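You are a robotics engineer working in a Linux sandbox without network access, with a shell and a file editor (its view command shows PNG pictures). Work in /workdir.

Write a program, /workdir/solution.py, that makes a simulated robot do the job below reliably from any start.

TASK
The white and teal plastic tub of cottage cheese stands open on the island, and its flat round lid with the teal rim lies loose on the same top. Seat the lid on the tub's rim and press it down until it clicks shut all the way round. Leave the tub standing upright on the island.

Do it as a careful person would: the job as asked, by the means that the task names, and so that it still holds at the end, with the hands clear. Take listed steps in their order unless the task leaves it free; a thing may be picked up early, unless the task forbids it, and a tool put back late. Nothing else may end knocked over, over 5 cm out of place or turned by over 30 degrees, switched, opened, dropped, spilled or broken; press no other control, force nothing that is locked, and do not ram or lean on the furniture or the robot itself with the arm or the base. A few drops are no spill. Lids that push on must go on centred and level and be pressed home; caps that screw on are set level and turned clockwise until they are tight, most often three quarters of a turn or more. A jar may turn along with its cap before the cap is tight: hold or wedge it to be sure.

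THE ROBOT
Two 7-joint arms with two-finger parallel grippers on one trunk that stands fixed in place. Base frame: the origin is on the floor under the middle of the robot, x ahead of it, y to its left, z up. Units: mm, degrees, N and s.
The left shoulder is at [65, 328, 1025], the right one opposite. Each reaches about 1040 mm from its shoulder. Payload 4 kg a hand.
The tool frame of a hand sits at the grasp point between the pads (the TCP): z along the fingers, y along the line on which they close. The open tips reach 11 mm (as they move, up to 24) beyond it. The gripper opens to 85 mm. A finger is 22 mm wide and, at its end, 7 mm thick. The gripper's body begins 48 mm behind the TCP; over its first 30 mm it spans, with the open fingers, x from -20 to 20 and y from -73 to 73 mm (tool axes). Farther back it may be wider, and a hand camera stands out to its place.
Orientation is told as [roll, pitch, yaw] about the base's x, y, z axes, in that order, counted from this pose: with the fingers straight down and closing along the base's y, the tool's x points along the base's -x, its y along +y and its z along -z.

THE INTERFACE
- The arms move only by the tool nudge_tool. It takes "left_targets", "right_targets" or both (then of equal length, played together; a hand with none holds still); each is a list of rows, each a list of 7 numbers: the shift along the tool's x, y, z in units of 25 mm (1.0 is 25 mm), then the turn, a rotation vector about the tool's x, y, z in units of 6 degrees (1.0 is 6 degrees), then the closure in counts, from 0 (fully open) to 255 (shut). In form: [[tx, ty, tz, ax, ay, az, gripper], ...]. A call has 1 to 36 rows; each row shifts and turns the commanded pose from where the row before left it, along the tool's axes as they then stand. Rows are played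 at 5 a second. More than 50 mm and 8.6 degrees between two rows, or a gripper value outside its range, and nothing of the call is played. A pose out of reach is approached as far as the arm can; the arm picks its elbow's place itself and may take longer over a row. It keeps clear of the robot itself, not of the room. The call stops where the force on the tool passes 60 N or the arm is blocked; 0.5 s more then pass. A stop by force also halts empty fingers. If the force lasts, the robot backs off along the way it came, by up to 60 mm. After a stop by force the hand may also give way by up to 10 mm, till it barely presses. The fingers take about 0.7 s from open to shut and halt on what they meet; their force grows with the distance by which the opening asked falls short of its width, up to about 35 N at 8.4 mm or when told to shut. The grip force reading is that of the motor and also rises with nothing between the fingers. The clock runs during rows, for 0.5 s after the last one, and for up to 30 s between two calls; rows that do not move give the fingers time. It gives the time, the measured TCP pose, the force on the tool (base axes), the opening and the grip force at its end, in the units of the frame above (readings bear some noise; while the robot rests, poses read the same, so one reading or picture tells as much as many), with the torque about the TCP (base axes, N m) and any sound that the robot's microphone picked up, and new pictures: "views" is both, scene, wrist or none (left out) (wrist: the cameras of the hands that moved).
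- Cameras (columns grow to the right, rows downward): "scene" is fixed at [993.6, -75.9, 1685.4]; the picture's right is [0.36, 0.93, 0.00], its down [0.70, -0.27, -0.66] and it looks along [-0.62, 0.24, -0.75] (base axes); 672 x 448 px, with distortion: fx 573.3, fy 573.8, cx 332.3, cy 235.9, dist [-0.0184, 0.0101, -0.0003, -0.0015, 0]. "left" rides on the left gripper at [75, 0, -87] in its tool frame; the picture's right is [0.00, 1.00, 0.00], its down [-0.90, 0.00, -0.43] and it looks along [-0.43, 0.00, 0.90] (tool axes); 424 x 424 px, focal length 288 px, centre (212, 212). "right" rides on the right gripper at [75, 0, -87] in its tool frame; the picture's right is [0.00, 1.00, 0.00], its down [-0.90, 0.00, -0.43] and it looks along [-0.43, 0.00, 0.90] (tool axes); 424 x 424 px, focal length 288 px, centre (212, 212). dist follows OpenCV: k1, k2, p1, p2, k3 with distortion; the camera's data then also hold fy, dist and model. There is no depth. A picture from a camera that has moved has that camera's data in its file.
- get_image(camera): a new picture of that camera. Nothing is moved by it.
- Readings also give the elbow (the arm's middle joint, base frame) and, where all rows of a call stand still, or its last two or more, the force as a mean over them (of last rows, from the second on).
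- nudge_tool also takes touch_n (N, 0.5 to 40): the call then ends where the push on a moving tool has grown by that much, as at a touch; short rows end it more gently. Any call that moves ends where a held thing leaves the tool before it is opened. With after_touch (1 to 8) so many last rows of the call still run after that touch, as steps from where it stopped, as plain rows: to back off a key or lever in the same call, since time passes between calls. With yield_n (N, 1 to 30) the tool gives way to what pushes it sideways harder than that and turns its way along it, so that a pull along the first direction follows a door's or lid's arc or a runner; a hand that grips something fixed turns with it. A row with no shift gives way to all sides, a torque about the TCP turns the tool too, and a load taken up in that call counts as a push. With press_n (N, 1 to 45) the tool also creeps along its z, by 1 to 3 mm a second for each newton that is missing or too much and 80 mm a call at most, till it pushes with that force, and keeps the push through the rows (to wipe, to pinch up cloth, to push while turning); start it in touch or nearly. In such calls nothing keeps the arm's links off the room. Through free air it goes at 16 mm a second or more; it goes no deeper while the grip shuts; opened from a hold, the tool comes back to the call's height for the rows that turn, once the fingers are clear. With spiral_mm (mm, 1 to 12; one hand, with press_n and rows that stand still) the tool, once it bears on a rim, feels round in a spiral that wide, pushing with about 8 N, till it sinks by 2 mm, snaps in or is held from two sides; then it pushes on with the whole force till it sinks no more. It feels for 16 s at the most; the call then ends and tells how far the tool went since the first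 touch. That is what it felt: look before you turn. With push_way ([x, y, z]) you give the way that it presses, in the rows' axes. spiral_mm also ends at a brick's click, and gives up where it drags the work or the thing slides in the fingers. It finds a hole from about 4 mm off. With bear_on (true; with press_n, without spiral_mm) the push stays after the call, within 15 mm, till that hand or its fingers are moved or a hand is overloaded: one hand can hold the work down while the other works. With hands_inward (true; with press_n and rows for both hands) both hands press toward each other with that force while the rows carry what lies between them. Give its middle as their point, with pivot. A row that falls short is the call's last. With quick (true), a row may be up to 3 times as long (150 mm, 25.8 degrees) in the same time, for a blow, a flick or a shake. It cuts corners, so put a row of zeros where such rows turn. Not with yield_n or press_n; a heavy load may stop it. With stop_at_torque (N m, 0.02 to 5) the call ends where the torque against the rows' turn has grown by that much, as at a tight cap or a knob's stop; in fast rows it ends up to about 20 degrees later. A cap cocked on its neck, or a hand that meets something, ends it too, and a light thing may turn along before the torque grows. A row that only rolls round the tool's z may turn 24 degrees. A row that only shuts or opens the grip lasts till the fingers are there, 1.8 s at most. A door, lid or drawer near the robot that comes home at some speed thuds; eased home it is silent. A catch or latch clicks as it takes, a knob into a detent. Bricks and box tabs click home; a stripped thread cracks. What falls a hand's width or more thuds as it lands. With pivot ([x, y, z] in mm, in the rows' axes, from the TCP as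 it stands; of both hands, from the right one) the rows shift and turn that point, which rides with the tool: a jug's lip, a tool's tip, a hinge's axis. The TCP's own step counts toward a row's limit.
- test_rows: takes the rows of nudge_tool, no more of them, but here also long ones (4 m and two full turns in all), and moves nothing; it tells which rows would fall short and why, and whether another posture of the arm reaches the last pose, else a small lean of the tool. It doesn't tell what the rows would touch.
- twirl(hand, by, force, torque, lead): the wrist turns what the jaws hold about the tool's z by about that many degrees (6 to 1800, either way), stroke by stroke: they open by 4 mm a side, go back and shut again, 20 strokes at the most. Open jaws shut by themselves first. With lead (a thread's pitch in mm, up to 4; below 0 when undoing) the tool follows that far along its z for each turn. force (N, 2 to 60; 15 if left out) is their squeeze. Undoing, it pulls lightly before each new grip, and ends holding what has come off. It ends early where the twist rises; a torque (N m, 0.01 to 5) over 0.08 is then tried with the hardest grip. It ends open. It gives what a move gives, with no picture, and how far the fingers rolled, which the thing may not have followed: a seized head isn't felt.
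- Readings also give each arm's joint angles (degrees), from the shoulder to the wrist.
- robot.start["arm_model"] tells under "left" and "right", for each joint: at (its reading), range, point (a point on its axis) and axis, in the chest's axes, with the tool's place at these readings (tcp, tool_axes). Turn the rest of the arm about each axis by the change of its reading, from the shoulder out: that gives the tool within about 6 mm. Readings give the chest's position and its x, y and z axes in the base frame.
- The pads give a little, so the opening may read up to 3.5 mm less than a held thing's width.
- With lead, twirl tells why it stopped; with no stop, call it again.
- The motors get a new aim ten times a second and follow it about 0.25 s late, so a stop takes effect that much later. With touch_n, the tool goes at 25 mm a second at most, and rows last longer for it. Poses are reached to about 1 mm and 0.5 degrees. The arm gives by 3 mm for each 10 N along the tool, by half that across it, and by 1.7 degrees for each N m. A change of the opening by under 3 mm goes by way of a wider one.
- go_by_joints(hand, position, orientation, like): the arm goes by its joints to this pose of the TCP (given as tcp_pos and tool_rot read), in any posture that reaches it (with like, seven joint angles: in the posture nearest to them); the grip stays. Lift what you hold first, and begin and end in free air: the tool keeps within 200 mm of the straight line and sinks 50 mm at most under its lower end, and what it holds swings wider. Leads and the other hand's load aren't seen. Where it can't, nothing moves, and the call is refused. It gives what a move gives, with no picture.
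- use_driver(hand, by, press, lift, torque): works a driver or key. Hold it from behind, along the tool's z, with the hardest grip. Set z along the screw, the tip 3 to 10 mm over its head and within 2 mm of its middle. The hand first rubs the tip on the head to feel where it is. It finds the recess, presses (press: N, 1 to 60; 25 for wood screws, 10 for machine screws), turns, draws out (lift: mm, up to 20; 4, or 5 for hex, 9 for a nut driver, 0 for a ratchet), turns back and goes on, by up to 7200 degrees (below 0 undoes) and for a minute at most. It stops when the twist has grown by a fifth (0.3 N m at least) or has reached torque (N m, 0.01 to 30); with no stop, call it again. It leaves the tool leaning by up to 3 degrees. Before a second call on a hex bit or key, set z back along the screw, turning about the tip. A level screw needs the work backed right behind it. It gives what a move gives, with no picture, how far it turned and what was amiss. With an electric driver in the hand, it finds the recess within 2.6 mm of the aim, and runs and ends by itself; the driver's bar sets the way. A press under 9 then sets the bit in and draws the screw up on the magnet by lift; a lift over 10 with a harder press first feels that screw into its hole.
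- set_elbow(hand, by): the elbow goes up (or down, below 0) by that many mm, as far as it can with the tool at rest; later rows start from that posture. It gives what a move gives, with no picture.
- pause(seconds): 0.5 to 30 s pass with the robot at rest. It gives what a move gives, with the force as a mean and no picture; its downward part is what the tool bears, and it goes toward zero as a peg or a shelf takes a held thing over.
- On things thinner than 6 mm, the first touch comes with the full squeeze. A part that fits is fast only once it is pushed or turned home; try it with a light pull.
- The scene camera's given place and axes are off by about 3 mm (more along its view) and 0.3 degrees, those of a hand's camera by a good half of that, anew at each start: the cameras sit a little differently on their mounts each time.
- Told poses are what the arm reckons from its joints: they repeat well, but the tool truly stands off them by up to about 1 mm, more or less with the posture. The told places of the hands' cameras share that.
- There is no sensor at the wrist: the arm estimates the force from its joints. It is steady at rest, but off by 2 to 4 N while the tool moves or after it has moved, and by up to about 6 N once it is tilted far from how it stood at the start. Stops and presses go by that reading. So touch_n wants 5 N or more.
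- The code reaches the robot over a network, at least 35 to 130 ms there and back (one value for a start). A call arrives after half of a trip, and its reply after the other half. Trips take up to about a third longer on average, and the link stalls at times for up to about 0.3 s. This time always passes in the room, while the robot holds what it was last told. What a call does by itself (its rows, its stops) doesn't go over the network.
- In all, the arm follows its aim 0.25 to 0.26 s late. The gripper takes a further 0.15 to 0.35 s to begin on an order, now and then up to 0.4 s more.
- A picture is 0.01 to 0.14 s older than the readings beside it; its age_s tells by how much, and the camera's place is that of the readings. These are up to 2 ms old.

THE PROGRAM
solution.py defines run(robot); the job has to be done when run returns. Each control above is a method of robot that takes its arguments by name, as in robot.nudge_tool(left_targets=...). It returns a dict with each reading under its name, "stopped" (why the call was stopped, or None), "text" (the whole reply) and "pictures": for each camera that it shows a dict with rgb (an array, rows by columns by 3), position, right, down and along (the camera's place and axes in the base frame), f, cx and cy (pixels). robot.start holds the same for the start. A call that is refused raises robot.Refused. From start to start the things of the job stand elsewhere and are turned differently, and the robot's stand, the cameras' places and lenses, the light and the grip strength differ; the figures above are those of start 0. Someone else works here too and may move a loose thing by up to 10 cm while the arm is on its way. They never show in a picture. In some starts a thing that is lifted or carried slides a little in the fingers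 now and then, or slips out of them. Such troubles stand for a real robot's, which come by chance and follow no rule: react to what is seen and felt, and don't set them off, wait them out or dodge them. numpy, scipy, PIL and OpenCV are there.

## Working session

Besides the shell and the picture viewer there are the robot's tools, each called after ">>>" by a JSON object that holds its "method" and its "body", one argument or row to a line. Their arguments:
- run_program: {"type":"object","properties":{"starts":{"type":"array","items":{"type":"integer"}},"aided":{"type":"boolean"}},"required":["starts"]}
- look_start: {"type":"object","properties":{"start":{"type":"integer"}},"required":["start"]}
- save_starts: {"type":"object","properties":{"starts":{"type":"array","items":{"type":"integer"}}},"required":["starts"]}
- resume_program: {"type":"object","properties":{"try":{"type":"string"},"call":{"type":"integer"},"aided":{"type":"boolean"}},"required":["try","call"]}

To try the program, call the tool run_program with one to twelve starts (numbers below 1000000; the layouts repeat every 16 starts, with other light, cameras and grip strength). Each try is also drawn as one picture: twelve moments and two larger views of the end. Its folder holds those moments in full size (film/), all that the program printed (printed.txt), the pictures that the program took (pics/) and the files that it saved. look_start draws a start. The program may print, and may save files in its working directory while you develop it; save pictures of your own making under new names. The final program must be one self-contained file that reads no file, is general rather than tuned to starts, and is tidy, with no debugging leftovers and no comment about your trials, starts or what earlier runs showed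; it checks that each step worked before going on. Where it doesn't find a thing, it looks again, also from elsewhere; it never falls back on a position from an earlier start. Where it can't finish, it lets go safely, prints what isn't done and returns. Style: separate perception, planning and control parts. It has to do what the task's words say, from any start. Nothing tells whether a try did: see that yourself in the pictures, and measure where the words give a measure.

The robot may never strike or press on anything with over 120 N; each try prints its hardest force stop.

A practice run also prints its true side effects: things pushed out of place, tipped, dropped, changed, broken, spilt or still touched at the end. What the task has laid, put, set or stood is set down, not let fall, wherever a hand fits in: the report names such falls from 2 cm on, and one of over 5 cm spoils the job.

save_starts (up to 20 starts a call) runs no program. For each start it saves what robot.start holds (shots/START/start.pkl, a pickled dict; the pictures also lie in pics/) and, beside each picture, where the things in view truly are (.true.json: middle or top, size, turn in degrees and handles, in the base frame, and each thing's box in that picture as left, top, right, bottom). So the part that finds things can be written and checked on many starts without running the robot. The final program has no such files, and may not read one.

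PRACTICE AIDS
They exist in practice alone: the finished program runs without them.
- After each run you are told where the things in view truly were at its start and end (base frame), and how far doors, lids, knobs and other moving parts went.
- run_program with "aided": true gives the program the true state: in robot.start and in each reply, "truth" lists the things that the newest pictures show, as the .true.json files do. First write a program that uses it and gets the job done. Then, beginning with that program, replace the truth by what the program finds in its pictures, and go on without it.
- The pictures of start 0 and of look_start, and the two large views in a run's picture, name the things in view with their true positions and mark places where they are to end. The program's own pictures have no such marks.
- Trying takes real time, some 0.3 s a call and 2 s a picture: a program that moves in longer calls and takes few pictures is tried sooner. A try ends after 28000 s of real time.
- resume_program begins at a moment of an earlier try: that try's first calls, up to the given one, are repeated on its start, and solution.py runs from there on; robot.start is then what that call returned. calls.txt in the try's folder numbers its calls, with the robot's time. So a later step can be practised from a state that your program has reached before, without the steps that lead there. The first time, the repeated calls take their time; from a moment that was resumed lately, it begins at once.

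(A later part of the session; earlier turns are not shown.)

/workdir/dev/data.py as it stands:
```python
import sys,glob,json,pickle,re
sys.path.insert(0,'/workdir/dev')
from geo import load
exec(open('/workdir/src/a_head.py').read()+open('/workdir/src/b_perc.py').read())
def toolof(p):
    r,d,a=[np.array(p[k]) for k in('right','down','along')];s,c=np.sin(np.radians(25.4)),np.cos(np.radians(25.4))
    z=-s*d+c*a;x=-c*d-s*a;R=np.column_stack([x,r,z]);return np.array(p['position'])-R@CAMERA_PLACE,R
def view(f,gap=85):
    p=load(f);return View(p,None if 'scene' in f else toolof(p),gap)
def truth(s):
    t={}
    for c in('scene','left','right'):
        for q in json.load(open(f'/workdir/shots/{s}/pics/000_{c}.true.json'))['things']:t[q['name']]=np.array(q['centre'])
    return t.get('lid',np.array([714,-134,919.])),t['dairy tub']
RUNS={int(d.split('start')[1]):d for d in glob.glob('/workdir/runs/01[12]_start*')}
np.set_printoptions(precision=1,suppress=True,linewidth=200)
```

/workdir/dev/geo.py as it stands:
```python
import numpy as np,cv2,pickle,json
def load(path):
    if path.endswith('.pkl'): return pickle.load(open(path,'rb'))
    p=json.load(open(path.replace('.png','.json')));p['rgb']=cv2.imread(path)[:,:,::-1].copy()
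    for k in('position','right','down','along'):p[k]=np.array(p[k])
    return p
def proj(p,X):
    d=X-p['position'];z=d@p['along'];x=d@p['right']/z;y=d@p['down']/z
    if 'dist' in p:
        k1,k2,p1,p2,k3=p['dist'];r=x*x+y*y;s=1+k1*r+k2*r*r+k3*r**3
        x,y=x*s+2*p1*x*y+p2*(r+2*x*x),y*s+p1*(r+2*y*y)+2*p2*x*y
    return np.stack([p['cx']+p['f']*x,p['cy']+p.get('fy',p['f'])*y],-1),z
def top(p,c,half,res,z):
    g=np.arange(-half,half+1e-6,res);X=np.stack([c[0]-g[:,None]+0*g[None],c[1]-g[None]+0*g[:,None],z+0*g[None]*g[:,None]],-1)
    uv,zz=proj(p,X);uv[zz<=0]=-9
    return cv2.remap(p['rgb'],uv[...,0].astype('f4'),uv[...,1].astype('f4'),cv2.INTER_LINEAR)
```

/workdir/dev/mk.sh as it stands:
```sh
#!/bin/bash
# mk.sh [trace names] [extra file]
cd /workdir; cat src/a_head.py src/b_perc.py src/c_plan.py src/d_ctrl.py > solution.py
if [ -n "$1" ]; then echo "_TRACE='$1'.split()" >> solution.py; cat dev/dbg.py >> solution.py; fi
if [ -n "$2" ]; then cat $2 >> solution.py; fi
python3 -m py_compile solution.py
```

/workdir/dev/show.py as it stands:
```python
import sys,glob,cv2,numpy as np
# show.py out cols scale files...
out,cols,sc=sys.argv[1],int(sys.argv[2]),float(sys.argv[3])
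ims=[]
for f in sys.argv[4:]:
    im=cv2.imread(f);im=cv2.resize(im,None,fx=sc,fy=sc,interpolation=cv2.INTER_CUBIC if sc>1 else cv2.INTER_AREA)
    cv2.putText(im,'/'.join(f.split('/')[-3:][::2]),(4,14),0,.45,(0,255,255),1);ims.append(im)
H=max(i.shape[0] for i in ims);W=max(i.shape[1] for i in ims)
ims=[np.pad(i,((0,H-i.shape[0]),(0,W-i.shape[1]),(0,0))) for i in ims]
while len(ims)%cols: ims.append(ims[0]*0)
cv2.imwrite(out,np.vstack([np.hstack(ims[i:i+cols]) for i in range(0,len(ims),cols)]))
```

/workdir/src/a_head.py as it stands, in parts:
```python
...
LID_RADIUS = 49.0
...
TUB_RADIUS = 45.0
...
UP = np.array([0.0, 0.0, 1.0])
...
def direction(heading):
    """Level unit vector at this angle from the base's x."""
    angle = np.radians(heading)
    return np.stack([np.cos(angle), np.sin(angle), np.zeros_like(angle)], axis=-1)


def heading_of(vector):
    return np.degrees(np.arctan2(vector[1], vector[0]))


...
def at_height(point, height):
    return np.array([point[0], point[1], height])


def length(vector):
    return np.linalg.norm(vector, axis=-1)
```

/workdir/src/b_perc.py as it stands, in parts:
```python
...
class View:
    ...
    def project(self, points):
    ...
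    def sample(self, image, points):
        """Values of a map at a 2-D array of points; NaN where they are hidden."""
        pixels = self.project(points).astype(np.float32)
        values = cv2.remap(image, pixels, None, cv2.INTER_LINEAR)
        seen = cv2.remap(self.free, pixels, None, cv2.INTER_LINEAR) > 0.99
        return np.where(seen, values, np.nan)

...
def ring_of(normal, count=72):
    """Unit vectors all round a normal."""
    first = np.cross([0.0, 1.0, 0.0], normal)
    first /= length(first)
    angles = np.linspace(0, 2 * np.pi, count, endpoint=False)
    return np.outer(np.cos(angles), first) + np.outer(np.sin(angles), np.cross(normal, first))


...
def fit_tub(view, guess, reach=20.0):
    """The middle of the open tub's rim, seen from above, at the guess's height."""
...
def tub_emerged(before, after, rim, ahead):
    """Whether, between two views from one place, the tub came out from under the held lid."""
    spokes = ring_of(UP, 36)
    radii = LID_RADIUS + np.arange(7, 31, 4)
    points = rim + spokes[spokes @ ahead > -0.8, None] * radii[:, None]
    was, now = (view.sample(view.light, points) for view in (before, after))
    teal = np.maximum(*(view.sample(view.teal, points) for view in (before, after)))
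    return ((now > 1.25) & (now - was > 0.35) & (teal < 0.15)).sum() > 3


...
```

View /workdir/runs/051_start415602/film.png

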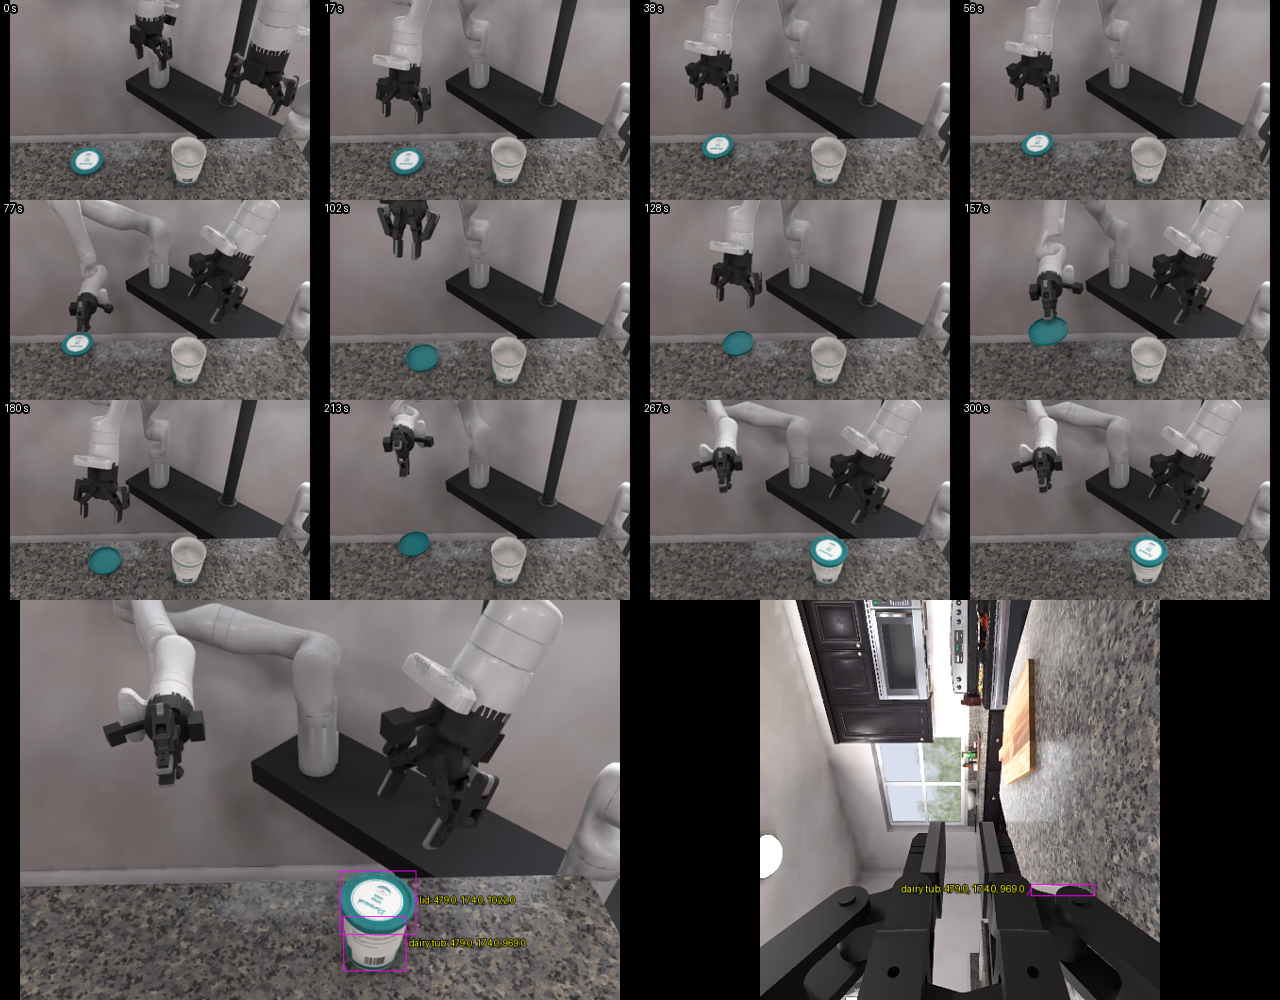

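```bash
cd /workdir; ls runs/051_start415602/pics/*.png | xargs -n1 basename | tr '\n' ' '; echo; awk '{printf "%s:%s:%s ",$1,$2,substr($4,1,3)}' runs/051_start415602/calls.txt; echo; echo; ls runs/052_start40927/pics/*.png | xargs -n1 basename | tr '\n' ' '; echo; awk '{printf "%s:%s:%s ",$1,$2,substr($4,1,3)}' runs/052_start40927/calls.txt
```

```text
000_left.png 000_right.png 000_scene.png 001_right.png 002_left.png 007_right.png 009_right.png 010_scene.png 012_right.png 017_right.png 027_right.png 032_right.png 041_right.png 049_left.png 050_right.png 058_right.png 066_right.png 067_left.png 073_right.png 075_right.png 076_scene.png 078_right.png 083_right.png 092_right.png 099_left.png 100_right.png 115_right.png 116_left.png 122_right.png 124_right.png 125_scene.png 127_right.png 131_right.png 140_right.png 147_left.png 148_right.png 157_right.png 160_left.png 161_right.png 164_right.png 165_left.png 167_right.png 168_left.png 170_left.png 178_left.png 181_left.png 189_left.png 192_left.png 214_left.png 
1:0.1:get 2:0.1:get 3:7.2:go_ 4:14.9:go_ 5:14.9:get 6:16.7:nud 7:16.7:get 8:16.8:get 9:18.1:nud 10:18.2:get 11:20.9:nud 12:22.0:nud 13:23.2:nud 14:23.2:get 15:27.1:nud 16:29.2:nud 17:32.5:nud 18:34.1:nud 19:35.2:nud 20:37.8:nud 21:37.8:get 22:40.8:nud 23:41.9:nud 24:43.1:nud 25:43.1:get 26:46.8:nud 27:49.0:nud 28:50.5:nud 29:52.0:nud 30:53.2:nud 31:55.7:nud 32:55.8:get 33:57.0:nud 34:65.2:go_ 35:67.6:nud 36:69.1:nud 37:71.3:nud 38:71.3:get 39:71.4:get 40:72.9:nud 41:74.7:nud 42:77.0:nud 43:78.2:nud 44:80.1:nud 45:81.5:nud 46:81.5:get 47:83.9:nud 48:84.8:nud 49:87.6:nud 50:89.3:nud 51:90.1:nud 52:90.1:get 53:90.2:get 54:92.5:nud 55:93.4:nud 56:102.1:go_ 57:104.5:nud 58:104.5:get 59:106.3:nud 60:106.3:get 61:106.4:get 62:107.7:nud 63:107.7:get 64:110.5:nud 65:111.6:nud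 66:112.7:nud 67:112.8:get 68:117.4:nud 69:119.5:nud 70:122.3:nud 71:123.8:nud 72:125.0:nud 73:127.7:nud 74:127.8:get 75:128.9:nud 76:140.5:go_ 77:143.1:nud 78:144.6:nud 79:146.8:nud 80:146.8:get 81:146.9:get 82:148.4:nud 83:150.2:nud 84:152.3:nud 85:153.5:nud 86:155.4:nud 87:156.8:nud 88:159.2:nud 89:160.2:nud 90:162.6:nud 91:164.3:nud 92:165.0:nud 93:165.1:get 94:165.2:get 95:167.3:nud 96:168.3:nud 97:176.0:go_ 98:178.4:nud 99:178.4:get 100:180.2:nud 101:180.2:get 102:180.3:get 103:181.7:nud 104:181.8:get 105:184.6:nud 106:185.5:nud 107:186.7:nud 108:186.7:get 109:191.0:nud 110:193.1:nud 111:196.5:nud 112:198.0:nud 113:199.3:nud 114:201.8:nud 115:201.8:get 116:203.0:nud 117:212.9:go_ 118:215.5:nud 119:217.0:nud 120:219.2:nud 121:219.2:get 122:219.3:get 123:220.9:nud 124:222.4:nud 125:224.8:nud 126:225.9:nud 127:228.0:nud 128:229.3:nud 129:231.8:nud 130:231.8:get 131:233.7:nud 132:234.4:nud 133:234.4:get 134:234.5:get 135:236.8:nud 136:236.8:get 137:237.0:get 138:238.7:nud 139:238.8:get 140:238.9:get 141:240.5:nud 142:240.6:get 143:242.9:nud 144:246.7:nud 145:248.0:nud 146:248.9:nud 147:251.5:nud 148:252.2:nud 149:252.3:get 150:255.2:nud 151:256.8:nud 152:256.8:get 153:257.6:nud 154:259.1:nud 155:261.3:nud 156:263.0:nud 157:264.2:nud 158:266.7:nud 159:266.7:get 160:269.5:nud 161:271.1:nud 162:271.1:get 163:272.1:nud 164:273.6:nud 165:275.8:nud 166:277.1:nud 167:278.2:nud 168:279.8:nud 169:281.9:nud 170:283.3:nud 171:284.4:nud 172:285.9:nud 173:288.1:nud 174:289.4:nud 175:290.6:nud 176:292.1:nud 177:294.3:nud 178:295.6:nud 179:296.4:nud 180:297.5:nud 181:300.0:nud 182:300.1:get 

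000_left.png 000_right.png 000_scene.png 001_right.png 002_left.png 007_right.png 009_right.png 010_scene.png 012_right.png 017_right.png 027_right.png 032_right.png 041_right.png 049_left.png 050_right.png 058_right.png 062_left.png 063_right.png 065_right.png 066_left.png 071_right.png 072_left.png 074_left.png 078_right.png 081_left.png 082_right.png 085_right.png 086_left.png 091_right.png 092_left.png 096_left.png 105_left.png 108_left.png 118_left.png 121_left.png 129_left.png 133_left.png 156_left.png 
1:0.1:get 2:0.2:get 3:7.5:go_ 4:15.4:go_ 5:15.5:get 6:17.4:nud 7:17.6:get 8:17.7:get 9:19.2:nud 10:19.3:get 11:22.2:nud 12:23.2:nud 13:24.4:nud 14:24.5:get 15:28.4:nud 16:30.6:nud 17:33.6:nud 18:35.2:nud 19:36.5:nud 20:39.1:nud 21:39.2:get 22:41.9:nud 23:43.0:nud 24:44.2:nud 25:44.3:get 26:48.1:nud 27:50.3:nud 28:51.7:nud 29:53.2:nud 30:54.5:nud 31:57.2:nud 32:57.3:get 33:58.6:nud 34:67.3:go_ 35:69.9:nud 36:71.5:nud 37:74.1:nud 38:74.2:get 39:74.3:get 40:76.0:nud 41:77.8:nud 42:79.9:nud 43:81.1:nud 44:83.1:nud 45:84.5:nud 46:84.6:get 47:87.6:nud 48:88.4:nud 49:88.5:get 50:88.6:get 51:90.9:nud 52:91.0:get 53:91.2:get 54:92.9:nud 55:93.7:nud 56:94.5:nud 57:94.6:get 58:94.8:get 59:96.6:nud 60:96.7:get 61:97.7:nud 62:98.7:nud 63:98.8:get 64:100.6:nud 65:101.6:nud 66:101.7:get 67:101.8:get 68:104.3:nud 69:104.4:get 70:104.6:get 71:106.4:nud 72:107.2:nud 73:108.0:nud 74:108.8:nud 75:108.9:get 76:109.1:get 77:110.9:nud 78:111.7:nud 79:111.8:get 80:113.9:nud 81:117.7:nud 82:119.1:nud 83:120.1:nud 84:123.8:nud 85:124.7:nud 86:124.8:get 87:127.4:nud 88:129.0:nud 89:129.1:get 90:130.7:nud 91:132.5:nud 92:134.3:nud 93:135.3:nud 94:136.7:nud 95:138.1:nud 96:140.9:nud 97:141.0:get 98:143.8:nud 99:145.4:nud 100:145.5:get 101:146.4:nud 102:148.0:nud 103:150.2:nud 104:151.9:nud 105:153.3:nud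 106:155.9:nud 107:156.0:get 108:158.6:nud 109:160.4:nud 110:160.5:get 111:161.5:nud 112:163.1:nud 113:165.3:nud 114:166.7:nud 115:167.9:nud 116:169.5:nud 117:171.7:nud 118:173.1:nud 119:174.3:nud 120:175.9:nud 121:178.1:nud 122:179.5:nud 123:180.7:nud 124:182.3:nud 125:184.6:nud 126:186.0:nud 127:186.8:nud 128:188.1:nud 129:190.9:nud 130:191.0:get 
```

```bash
cd /workdir; python3 dev/show.py /tmp/m.png 5 0.9 runs/051_start415602/pics/{041_right,050_right,058_right,066_right,092_right,100_right,148_right,157_right}.png runs/052_start40927/pics/{062_left,074_left}.png
```

```text
(no output)
```

View /tmp/m.png

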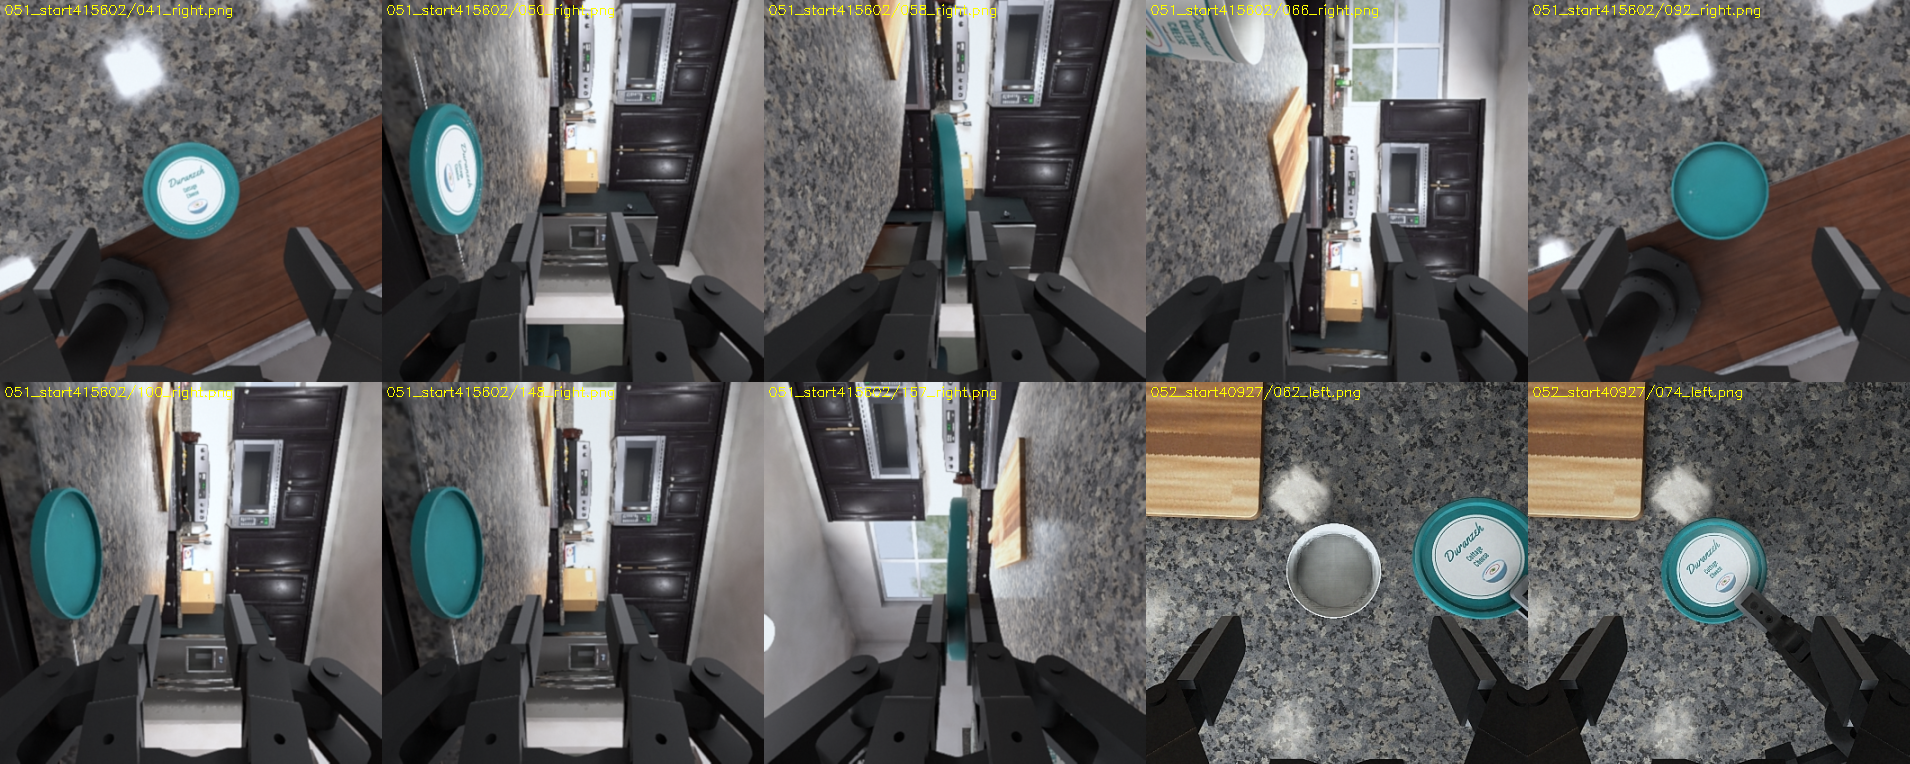

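```bash
cd /workdir/dev; cat > t15.py <<'E'
from data import *
P='/workdir/runs/052_start40927/pics/'
b,a=view(P+'062_left.png'),view(P+'074_left.png')
rim=fit_tub(b,np.array([769,249,1023.3]));ahead=toolof(load(P+'071_right.png'))[1][:,2]
spokes=ring_of(UP,36);radii=LID_RADIUS+np.arange(7,31,4)
points=rim+spokes[spokes@ahead>-0.8,None]*radii[:,None]
was,now=(v.sample(v.light,points) for v in(b,a));teal=np.maximum(*(v.sample(v.teal,points) for v in(b,a)))
hit=(now>1.25)&(now-was>0.35)&(teal<0.15)
print(hit.sum(),was[hit],now[hit],np.nanmedian(now/was),np.round(now/was,2)[was>1.2])
ims=[]
for n,v in(('062',b),('074',a)):
    im=cv2.resize(cv2.imread(P+n+'_left.png'),None,fx=3,fy=3)
    for p,h in zip(v.project(points).reshape(-1,2),hit.ravel()): cv2.circle(im,(p*3+1).astype(int).tolist(),3 if h else 1,(0,0,255) if h else (0,255,255),-1)
    ims.append(im[250:1000,250:1000])
cv2.imwrite('/tmp/m.png',np.hstack(ims))
E
python3 t15.py; ls; grep -l "tub_emerged" *.py
```

```text
4 [1.5 1.9 1.9 0.8] [1.9 2.3 2.2 1.3] 1.0852827 [1.1 1.1 1.1 1.1 1.1 1.  1.1 1.1 1.1 1.  1.1 1.1 1.1 1.1 1.1 1.  1.3 1.2 1.2 1.1 1.  1.1 1.  1.  1.1 1.  1.  1.  1.1 1.1 1.  1.1 1.1 1.  1.1 1.2 1.1 1.1 1.  1.1 1.  1.1 1.2 1.1 0.9]
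data.py
dbg.py
e1.py
e10.py
e2.py
e3.py
e4.py
e5.py
e6.py
e7.py
e8.py
e9.py
fault.py
fm.sh
geo.py
lib.py
logall.py
m0.png
m1.png
m2.png
m3.png
mk.sh
mont.py
resume.py
show.py
solution_24of24.py
src_24of24
t1.py
t10.py
t11.py
t12.py
t13.py
t14.py
t15.py
t2.py
t3.py
t4.py
t5.py
t6.py
t7.py
t8.py
t9.py
trace
v.png
x1.py
x10.py
x11.py
x12.py
x13.py
x14.py
x2.py
x3.py
x4.py
x5.py
x6.py
x7.py
x8.py
x9.py
solution_24of24.py
```

View /tmp/m.png

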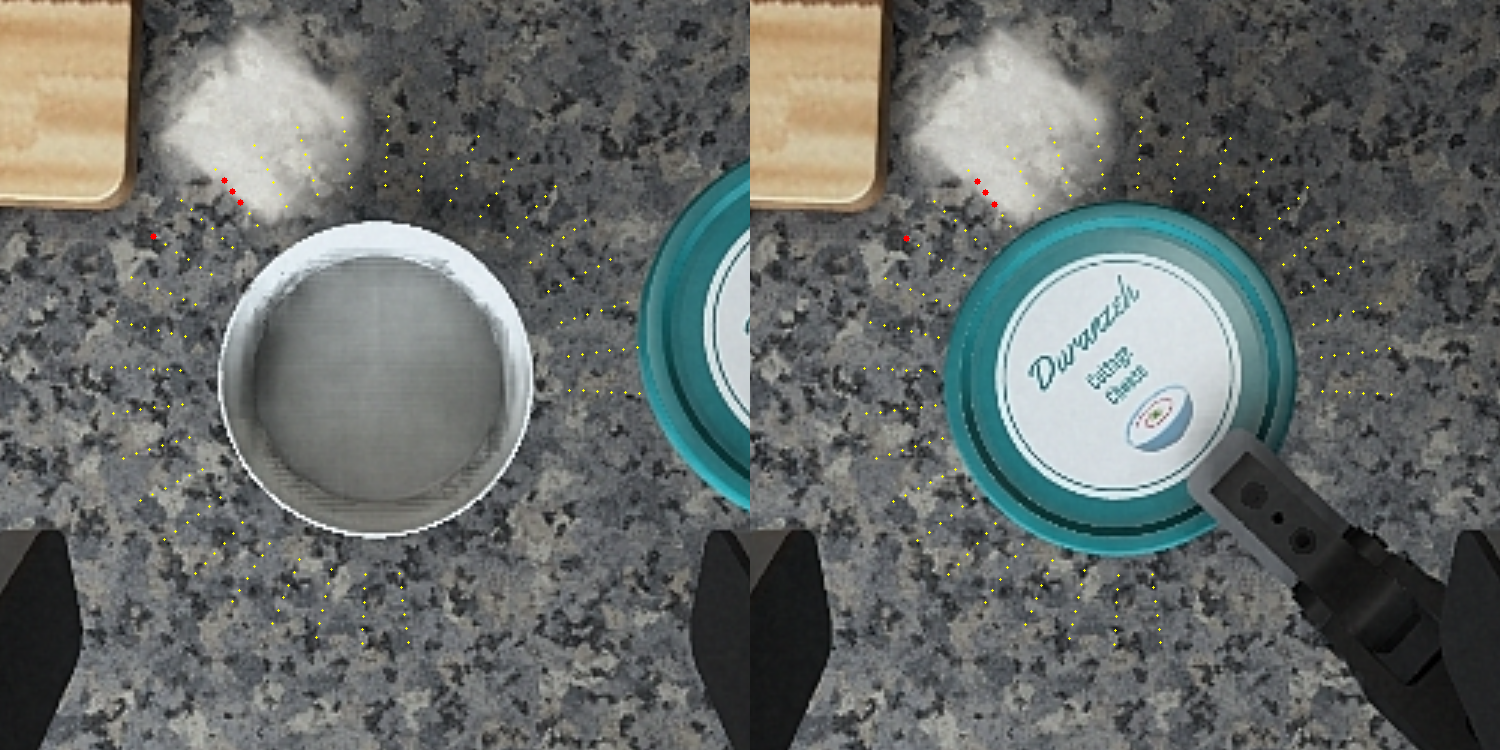

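```bash
cd /workdir/dev; cat > t16.py <<'E'
from data import *
import os,copy,collections
def count(b,a,rim,ahead,mode):
    spokes=ring_of(UP,36);radii=LID_RADIUS+np.arange(7,31,4)
    points=rim+spokes[spokes@ahead>-0.8,None]*radii[:,None]
    was,now=(v.sample(v.light,points) for v in(b,a));teal=np.maximum(*(v.sample(v.teal,points) for v in(b,a)))
    if mode==0: h=(now>1.25)&(now-was>0.35)
    if mode==1: h=(now>1.25)&(now>1.5*was)
    if mode==2: h=(now>1.25)&(now>1.3*b.sample(cv2.dilate(b.light,np.ones((3,3))),points))
    if mode==3: h=(now>1.25)&(now>1.2*b.sample(cv2.dilate(b.light,np.ones((3,3))),points))
    return int((h&(teal<0.15)).sum())
neg=collections.defaultdict(list);pos=collections.defaultdict(list);rng=np.random.default_rng(0)
for d in sorted(glob.glob('/workdir/runs/04[89]_start*')+glob.glob('/workdir/runs/05[012]_start*')):
    s=int(d.split('start')[1]);fs=[f for f in sorted(glob.glob(d+'/pics/*.png')) if 'scene' not in f and '/000' not in f]
    side=[abs(toolof(load(f))[1][2,1])>0.5 for f in fs]
    last=max(i for i,x in enumerate(side) if x);ahead=toolof(load(fs[last]))[1][:,2]
    a=view(fs[last+2]);tub=at_height(truth(s%16)[1],1023.3);b=None
    for i in range(last-2,0,-1):
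        if not side[i]:
            v=view(fs[i]);rim=fit_tub(v,tub)
            if rim is not None: b=v;break
    for m in range(4): neg[m].append(count(b,a,rim,ahead,m))
    c=b.project(rim);r=length(b.project(rim+[TUB_RADIUS,0,0])-c);Y,X=np.mgrid[:424,:424]
    for dist in(20,35,60,100):
        o=direction(heading_of(ahead)+rng.uniform(-130,130))*dist;sh=np.rint(b.project(rim+o)-c).astype(int)
        m=(np.hypot(X-c[0]-sh[0],Y-c[1]-sh[1])<r)&(np.hypot(X-c[0],Y-c[1])>r*1.12)
        a2=copy.copy(a);a2.light=np.where(m,np.roll(b.light,sh[::-1],(0,1)),a.light)
        for k in range(4): pos[k,dist].append(count(b,a2,rim,ahead,k))
for m in range(4): print(m,'neg',collections.Counter(neg[m]),{d:round(float(np.mean(np.array(pos[m,d])>3)),2) for d in(20,35,60,100)})
E
python3 t16.py
```

```text
0 neg Counter({0: 60}) {20: 1.0, 35: 1.0, 60: 1.0, 100: 0.95}
1 neg Counter({0: 60}) {20: 0.97, 35: 1.0, 60: 1.0, 100: 0.9}
2 neg Counter({0: 60}) {20: 0.98, 35: 1.0, 60: 1.0, 100: 0.93}
3 neg Counter({0: 60}) {20: 1.0, 35: 1.0, 60: 1.0, 100: 0.95}
```

```bash
cd /workdir/dev; cat > t17.py <<'E'
exec(open('t16.py').read().split('neg=')[0])
P='/workdir/runs/052_start40927/pics/'
b,a=view(P+'062_left.png'),view(P+'074_left.png')
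rim=fit_tub(b,np.array([769,249,1023.3]));ahead=toolof(load(P+'071_right.png'))[1][:,2]
rng=np.random.default_rng(0)
print([max(count(b,a,rim+[*rng.uniform(-3,3,2),0],ahead,m) for _ in range(40)) for m in range(4)])
E
python3 t17.py
```

```text
[4, 1, 0, 0]
```

```bash
cd /workdir; python3 - <<'E'
p='src/b_perc.py';s=open(p).read()
old='''    was, now = (view.sample(view.light, points) for view in (before, after))
'''
new='''    was = before.sample(cv2.dilate(before.light, np.ones((3, 3))), points)
    now = after.sample(after.light, points)
'''
assert old in s;s=s.replace(old,new)
old="(now > 1.25) & (now - was > 0.35) & (teal < 0.15)"
assert old in s;s=s.replace(old,"(now > 1.25) & (now > 1.2 * was) & (teal < 0.15)")
open(p,'w').write(s)
E
cp solution.py dev/solution_v2.py; dev/mk.sh; diff dev/solution_v2.py solution.py; md5sum solution.py; python3 -c "
import random;random.seed(11)
L=[random.randrange(100,62000)*16+k for k in [15,2,3,4,5,6,7,8]+list(range(16))];print(L[:12]);print(L[12:])"
```

```text
330c330,331
<     was, now = (view.sample(view.light, points) for view in (before, after))
---
>     was = before.sample(cv2.dilate(before.light, np.ones((3, 3))), points)
>     now = after.sample(after.light, points)
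332c333
<     return ((now > 1.25) & (now - was > 0.35) & (teal < 0.15)).sum() > 3
---
>     return ((now > 1.25) & (now > 1.2 * was) & (teal < 0.15)).sum() > 3
9ad9f1ee5e5a2f8de715610720ba8e37  solution.py
[475967, 909394, 588563, 900084, 970709, 820758, 489863, 475384, 534096, 898177, 617506, 200723]
[195220, 844549, 538374, 500471, 662072, 645385, 833098, 196827, 100300, 469885, 319742, 150287]
```

>>> {"method": "run_program", "body": {
  "starts": [475967,909394,588563,900084,970709,820758,489863,475384,534096,898177,617506,200723],
  "aided": false
}}

```text
start 475967: the program ran to its end; ended at 156 s after 100 calls; force stops 0; side effects: none; picture: runs/053_start475967/film.png
truly, at the start (base frame, mm): dairy tub middle [769.0, 249.0, 969.0], turned 175.0 degrees
truly, at the end (base frame, mm): dairy tub middle [770.0, 249.0, 969.0], turned 175.0 degrees; lid middle [770.0, 249.0, 1022.0], turned -52.0 degrees
truly, parts that move: island cupboard right door turns from 0 (shut) to 95 (open) degrees: 0 at the start, 0 to 0 on the way, 0 at the end
The lid is shut all round and the tub stands on the island.

start 909394: the program ran to its end; ended at 152 s after 98 calls; force stops 0; side effects: none; picture: runs/053_start909394/film.png
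truly, at the start (base frame, mm): dairy tub middle [479.0, 175.0, 969.0], turned 15.0 degrees; lid middle [643.0, -64.0, 919.0], turned -45.0 degrees
truly, at the end (base frame, mm): dairy tub middle [479.0, 174.0, 969.0], turned 15.0 degrees; lid middle [479.0, 174.0, 1022.0], turned -20.0 degrees
truly, parts that move: island cupboard right door turns from 0 (shut) to 95 (open) degrees: 0 at the start, 0 to 0 on the way, 0 at the end
The lid is shut all round and the tub stands on the island.

start 588563: the program ran to its end; ended at 179 s after 111 calls; force stops 0; side effects: none; picture: runs/053_start588563/film.png
truly, at the start (base frame, mm): dairy tub middle [545.0, 59.0, 969.0], turned -99.0 degrees; lid middle [679.0, -99.0, 919.0], turned -45.0 degrees
truly, at the end (base frame, mm): dairy tub middle [545.0, 59.0, 969.0], turned -99.0 degrees; lid middle [546.0, 59.0, 1022.0], turned -26.0 degrees
truly, parts that move: island cupboard right door turns from 0 (shut) to 95 (open) degrees: 0 at the start, 0 to 0 on the way, 0 at the end
The lid is shut all round and the tub stands on the island.

start 900084: the program ran to its end; ended at 168 s after 99 calls; force stops 0; side effects: none; picture: runs/053_start900084/film.png
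truly, at the start (base frame, mm): dairy tub middle [774.0, 223.0, 969.0], turned -83.0 degrees; lid middle [679.0, -170.0, 919.0], turned -45.0 degrees
truly, at the end (base frame, mm): dairy tub middle [775.0, 223.0, 969.0], turned -82.0 degrees; lid middle [775.0, 223.0, 1022.0], turned -56.0 degrees; large paddle board middle [1008.0, 556.0, 922.0], turned -99.0 degrees
truly, parts that move: island cupboard right door turns from 0 (shut) to 95 (open) degrees: 0 at the start, 0 to 0 on the way, 0 at the end
The lid is shut all round and the tub stands on the island.

start 970709: the program ran to its end; ended at 161 s after 100 calls; force stops 0; side effects: none; picture: runs/053_start970709/film.png
truly, at the start (base frame, mm): dairy tub middle [637.0, 131.0, 969.0], turned -118.0 degrees; lid middle [714.0, -134.0, 919.0], turned -45.0 degrees
truly, at the end (base frame, mm): dairy tub middle [637.0, 131.0, 969.0], turned -118.0 degrees; lid middle [637.0, 131.0, 1022.0], turned -51.0 degrees
truly, parts that move: island cupboard right door turns from 0 (shut) to 95 (open) degrees: 0 at the start, 0 to 0 on the way, 0 at the end
The lid is shut all round and the tub stands on the island.

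start 820758: the program ran to its end; ended at 174 s after 110 calls; force stops 0; side effects: none; picture: runs/053_start820758/film.png
truly, at the start (base frame, mm): dairy tub middle [544.0, 95.0, 969.0], turned -35.0 degrees; lid middle [679.0, -169.0, 919.0], turned -45.0 degrees
truly, at the end (base frame, mm): dairy tub middle [543.0, 90.0, 969.0], turned -36.0 degrees; lid middle [543.0, 90.0, 1022.0], turned -31.0 degrees
truly, parts that move: island cupboard right door turns from 0 (shut) to 95 (open) degrees: 0 at the start, 0 to 0 on the way, 0 at the end
The lid is shut all round and the tub stands on the island.

start 489863: the program ran to its end; ended at 144 s after 87 calls; force stops 0; side effects: none; picture: runs/053_start489863/film.png
truly, at the start (base frame, mm): dairy tub middle [737.0, 262.0, 969.0], turned -162.0 degrees; lid middle [714.0, -134.0, 919.0], turned -45.0 degrees
truly, at the end (base frame, mm): dairy tub middle [737.0, 262.0, 969.0], turned -162.0 degrees; lid middle [737.0, 262.0, 1022.0], turned -50.0 degrees
truly, parts that move: island cupboard right door turns from 0 (shut) to 95 (open) degrees: 0 at the start, 0 to 0 on the way, 0 at the end
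The lid is shut all round and the tub stands on the island.

start 475384: the program ran to its end; ended at 191 s after 111 calls; force stops 0; side effects: none; picture: runs/053_start475384/film.png
truly, at the start (base frame, mm): dairy tub middle [701.0, -67.0, 969.0], turned 176.0 degrees; lid middle [410.0, 50.0, 919.0], turned -90.0 degrees
truly, at the end (base frame, mm): dairy tub middle [701.0, -67.0, 969.0], turned 176.0 degrees; lid middle [701.0, -67.0, 1022.0], turned -139.0 degrees
The lid is shut all round and the tub stands on the island.

start 534096: the program ran to its end; ended at 172 s after 110 calls; force stops 0; side effects: none; picture: runs/053_start534096/film.png
truly, at the start (base frame, mm): dairy tub middle [709.0, 247.0, 969.0], turned 84.0 degrees; lid middle [643.0, -64.0, 919.0], turned -45.0 degrees
truly, at the end (base frame, mm): dairy tub middle [709.0, 247.0, 969.0], turned 84.0 degrees; lid middle [709.0, 247.0, 1022.0], turned -50.0 degrees
truly, parts that move: island cupboard right door turns from 0 (shut) to 95 (open) degrees: 0 at the start, 0 to 0 on the way, 0 at the end
The lid is shut all round and the tub stands on the island.

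start 898177: the program ran to its end; ended at 167 s after 99 calls; force stops 0; side effects: none; picture: runs/053_start898177/film.png
truly, at the start (base frame, mm): dairy tub middle [498.0, 258.0, 969.0], turned -131.0 degrees; lid middle [679.0, -99.0, 919.0], turned -45.0 degrees
truly, at the end (base frame, mm): dairy tub middle [498.0, 258.0, 969.0], turned -131.0 degrees; lid middle [498.0, 258.0, 1022.0], turned -36.0 degrees
truly, parts that move: island cupboard right door turns from 0 (shut) to 95 (open) degrees: 0 at the start, 0 to 0 on the way, 0 at the end
The lid is shut all round and the tub stands on the island.

start 617506: the program ran to its end; ended at 171 s after 113 calls; force stops 0; side effects: none; picture: runs/053_start617506/film.png
truly, at the start (base frame, mm): dairy tub middle [479.0, 175.0, 969.0], turned 15.0 degrees; lid middle [643.0, -64.0, 919.0], turned -45.0 degrees
truly, at the end (base frame, mm): dairy tub middle [478.0, 174.0, 969.0], turned 15.0 degrees; lid middle [478.0, 174.0, 1022.0], turned -19.0 degrees
truly, parts that move: island cupboard right door turns from 0 (shut) to 95 (open) degrees: 0 at the start, 0 to 0 on the way, 0 at the end
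The lid is shut all round and the tub stands on the island.

start 200723: the program ran to its end; ended at 136 s after 88 calls; force stops 0; side effects: none; picture: runs/053_start200723/film.png
truly, at the start (base frame, mm): dairy tub middle [545.0, 59.0, 969.0], turned -99.0 degrees; lid middle [679.0, -99.0, 919.0], turned -45.0 degrees
truly, at the end (base frame, mm): dairy tub middle [546.0, 59.0, 969.0], turned -99.0 degrees; lid middle [546.0, 59.0, 1022.0], turned -26.0 degrees
truly, parts that move: island cupboard right door turns from 0 (shut) to 95 (open) degrees: 0 at the start, 0 to 0 on the way, 0 at the end
The lid is shut all round and the tub stands on the island.
```

>>> {"method": "run_program", "body": {
  "starts": [195220,844549,538374,500471,662072,645385,833098,196827,100300,469885,319742,150287],
  "aided": false
}}

```text
start 195220: the program ran to its end; ended at 159 s after 103 calls; force stops 0; side effects: none; picture: runs/054_start195220/film.png
truly, at the start (base frame, mm): dairy tub middle [774.0, 223.0, 969.0], turned -83.0 degrees; lid middle [679.0, -170.0, 919.0], turned -45.0 degrees
truly, at the end (base frame, mm): dairy tub middle [775.0, 223.0, 969.0], turned -83.0 degrees; lid middle [775.0, 223.0, 1022.0], turned -54.0 degrees; large paddle board middle [1008.0, 556.0, 922.0], turned -99.0 degrees
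truly, parts that move: island cupboard right door turns from 0 (shut) to 95 (open) degrees: 0 at the start, 0 to 0 on the way, 0 at the end
The lid is shut all round and the tub stands on the island.

start 844549: the program ran to its end; ended at 143 s after 89 calls; force stops 0; side effects: none; picture: runs/054_start844549/film.png
truly, at the start (base frame, mm): dairy tub middle [637.0, 131.0, 969.0], turned -118.0 degrees; lid middle [714.0, -134.0, 919.0], turned -45.0 degrees
truly, at the end (base frame, mm): dairy tub middle [637.0, 131.0, 969.0], turned -118.0 degrees; lid middle [637.0, 131.0, 1022.0], turned -53.0 degrees
truly, parts that move: island cupboard right door turns from 0 (shut) to 95 (open) degrees: 0 at the start, 0 to 0 on the way, 0 at the end
The lid is shut all round and the tub stands on the island.

start 538374: the program ran to its end; ended at 174 s after 114 calls; force stops 0; side effects: none; picture: runs/054_start538374/film.png
truly, at the start (base frame, mm): dairy tub middle [544.0, 95.0, 969.0], turned -35.0 degrees; lid middle [679.0, -170.0, 919.0], turned -45.0 degrees
truly, at the end (base frame, mm): dairy tub middle [544.0, 94.0, 969.0], turned -35.0 degrees; lid middle [544.0, 94.0, 1022.0], turned -28.0 degrees
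truly, parts that move: island cupboard right door turns from 0 (shut) to 95 (open) degrees: 0 at the start, 0 to 0 on the way, 0 at the end
The lid is shut all round and the tub stands on the island.

start 500471: the program ran to its end; ended at 167 s after 102 calls; force stops 0; side effects: none; picture: runs/054_start500471/film.png
truly, at the start (base frame, mm): dairy tub middle [737.0, 262.0, 969.0], turned -162.0 degrees; lid middle [714.0, -134.0, 919.0], turned -45.0 degrees
truly, at the end (base frame, mm): dairy tub middle [737.0, 262.0, 969.0], turned -162.0 degrees; lid middle [737.0, 262.0, 1022.0], turned -50.0 degrees
truly, parts that move: island cupboard right door turns from 0 (shut) to 95 (open) degrees: 0 at the start, 0 to 0 on the way, 0 at the end
The lid is shut all round and the tub stands on the island.

start 662072: the program ran to its end; ended at 217 s after 125 calls; force stops 0; side effects: none; picture: runs/054_start662072/film.png
truly, at the start (base frame, mm): dairy tub middle [701.0, -67.0, 969.0], turned 176.0 degrees; lid middle [410.0, 50.0, 919.0], turned -90.0 degrees
truly, at the end (base frame, mm): dairy tub middle [701.0, -67.0, 969.0], turned 176.0 degrees; lid middle [701.0, -67.0, 1022.0], turned -138.0 degrees
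The lid is shut all round and the tub stands on the island.

start 645385: the program ran to its end; ended at 180 s after 115 calls; force stops 0; side effects: none; picture: runs/054_start645385/film.png
truly, at the start (base frame, mm): dairy tub middle [778.0, -21.0, 969.0], turned 123.0 degrees
truly, at the end (base frame, mm): dairy tub middle [778.0, -21.0, 969.0], turned 123.0 degrees; lid middle [778.0, -21.0, 1023.0], turned -67.0 degrees
truly, parts that move: island cupboard right door turns from 0 (shut) to 95 (open) degrees: 0 at the start, 0 to 0 on the way, 0 at the end
The lid is shut all round and the tub stands on the island.

start 833098: the program ran to its end; ended at 181 s after 112 calls; force stops 0; side effects: none; picture: runs/054_start833098/film.png
truly, at the start (base frame, mm): dairy tub middle [452.0, 398.0, 969.0], turned -172.0 degrees; lid middle [679.0, -99.0, 919.0], turned -45.0 degrees
truly, at the end (base frame, mm): dairy tub middle [452.0, 398.0, 969.0], turned -171.0 degrees; lid middle [452.0, 398.0, 1022.0], turned -29.0 degrees
truly, parts that move: island cupboard right door turns from 0 (shut) to 95 (open) degrees: 0 at the start, 0 to 0 on the way, 0 at the end
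The lid is shut all round and the tub stands on the island.

start 196827: the program ran to its end; ended at 174 s after 112 calls; force stops 0; side effects: none; picture: runs/054_start196827/film.png
truly, at the start (base frame, mm): dairy tub middle [593.0, 104.0, 969.0], turned -79.0 degrees; lid middle [644.0, -134.0, 919.0], turned -45.0 degrees
truly, at the end (base frame, mm): dairy tub middle [594.0, 104.0, 969.0], turned -79.0 degrees; lid middle [594.0, 104.0, 1022.0], turned -38.0 degrees
truly, parts that move: island cupboard right door turns from 0 (shut) to 95 (open) degrees: 0 at the start, 0 to 0 on the way, 0 at the end
The lid is shut all round and the tub stands on the island.

start 100300: the program ran to its end; ended at 180 s after 111 calls; force stops 0; side effects: none; picture: runs/054_start100300/film.png
truly, at the start (base frame, mm): dairy tub middle [696.0, 301.0, 969.0], turned 74.0 degrees; lid middle [643.0, -64.0, 919.0], turned -45.0 degrees
truly, at the end (base frame, mm): dairy tub middle [696.0, 301.0, 969.0], turned 74.0 degrees; lid middle [696.0, 301.0, 1022.0], turned -46.0 degrees
truly, parts that move: island cupboard right door turns from 0 (shut) to 95 (open) degrees: 0 at the start, 0 to 0 on the way, 0 at the end
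The lid is shut all round and the tub stands on the island.

start 469885: the program ran to its end; ended at 141 s after 91 calls; force stops 0; side effects: none; picture: runs/054_start469885/film.png
truly, at the start (base frame, mm): dairy tub middle [691.0, 120.0, 969.0], turned -14.0 degrees; lid middle [644.0, -134.0, 919.0], turned -45.0 degrees
truly, at the end (base frame, mm): dairy tub middle [691.0, 120.0, 969.0], turned -14.0 degrees; lid middle [691.0, 120.0, 1022.0], turned -55.0 degrees
truly, parts that move: island cupboard right door turns from 0 (shut) to 95 (open) degrees: 0 at the start, 0 to 0 on the way, 0 at the end
The lid is shut all round and the tub stands on the island.

start 319742: the program ran to its end; ended at 172 s after 111 calls; force stops 0; side effects: none; picture: runs/054_start319742/film.png
truly, at the start (base frame, mm): dairy tub middle [804.0, 260.0, 969.0], turned -49.0 degrees; lid middle [643.0, -63.0, 919.0], turned -45.0 degrees
truly, at the end (base frame, mm): dairy tub middle [804.0, 260.0, 969.0], turned -49.0 degrees; lid middle [804.0, 260.0, 1022.0], turned -56.0 degrees
truly, parts that move: island cupboard right door turns from 0 (shut) to 95 (open) degrees: 0 at the start, 0 to 0 on the way, 0 at the end
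The lid is shut all round and the tub stands on the island.

start 150287: the program ran to its end; ended at 184 s after 122 calls; force stops 0; side effects: none; picture: runs/054_start150287/film.png
truly, at the start (base frame, mm): dairy tub middle [769.0, 249.0, 969.0], turned 175.0 degrees
truly, at the end (base frame, mm): dairy tub middle [770.0, 249.0, 969.0], turned 175.0 degrees; lid middle [770.0, 249.0, 1022.0], turned -52.0 degrees
truly, parts that move: island cupboard right door turns from 0 (shut) to 95 (open) degrees: 0 at the start, 0 to 0 on the way, 0 at the end
The lid is shut all round and the tub stands on the island.
```

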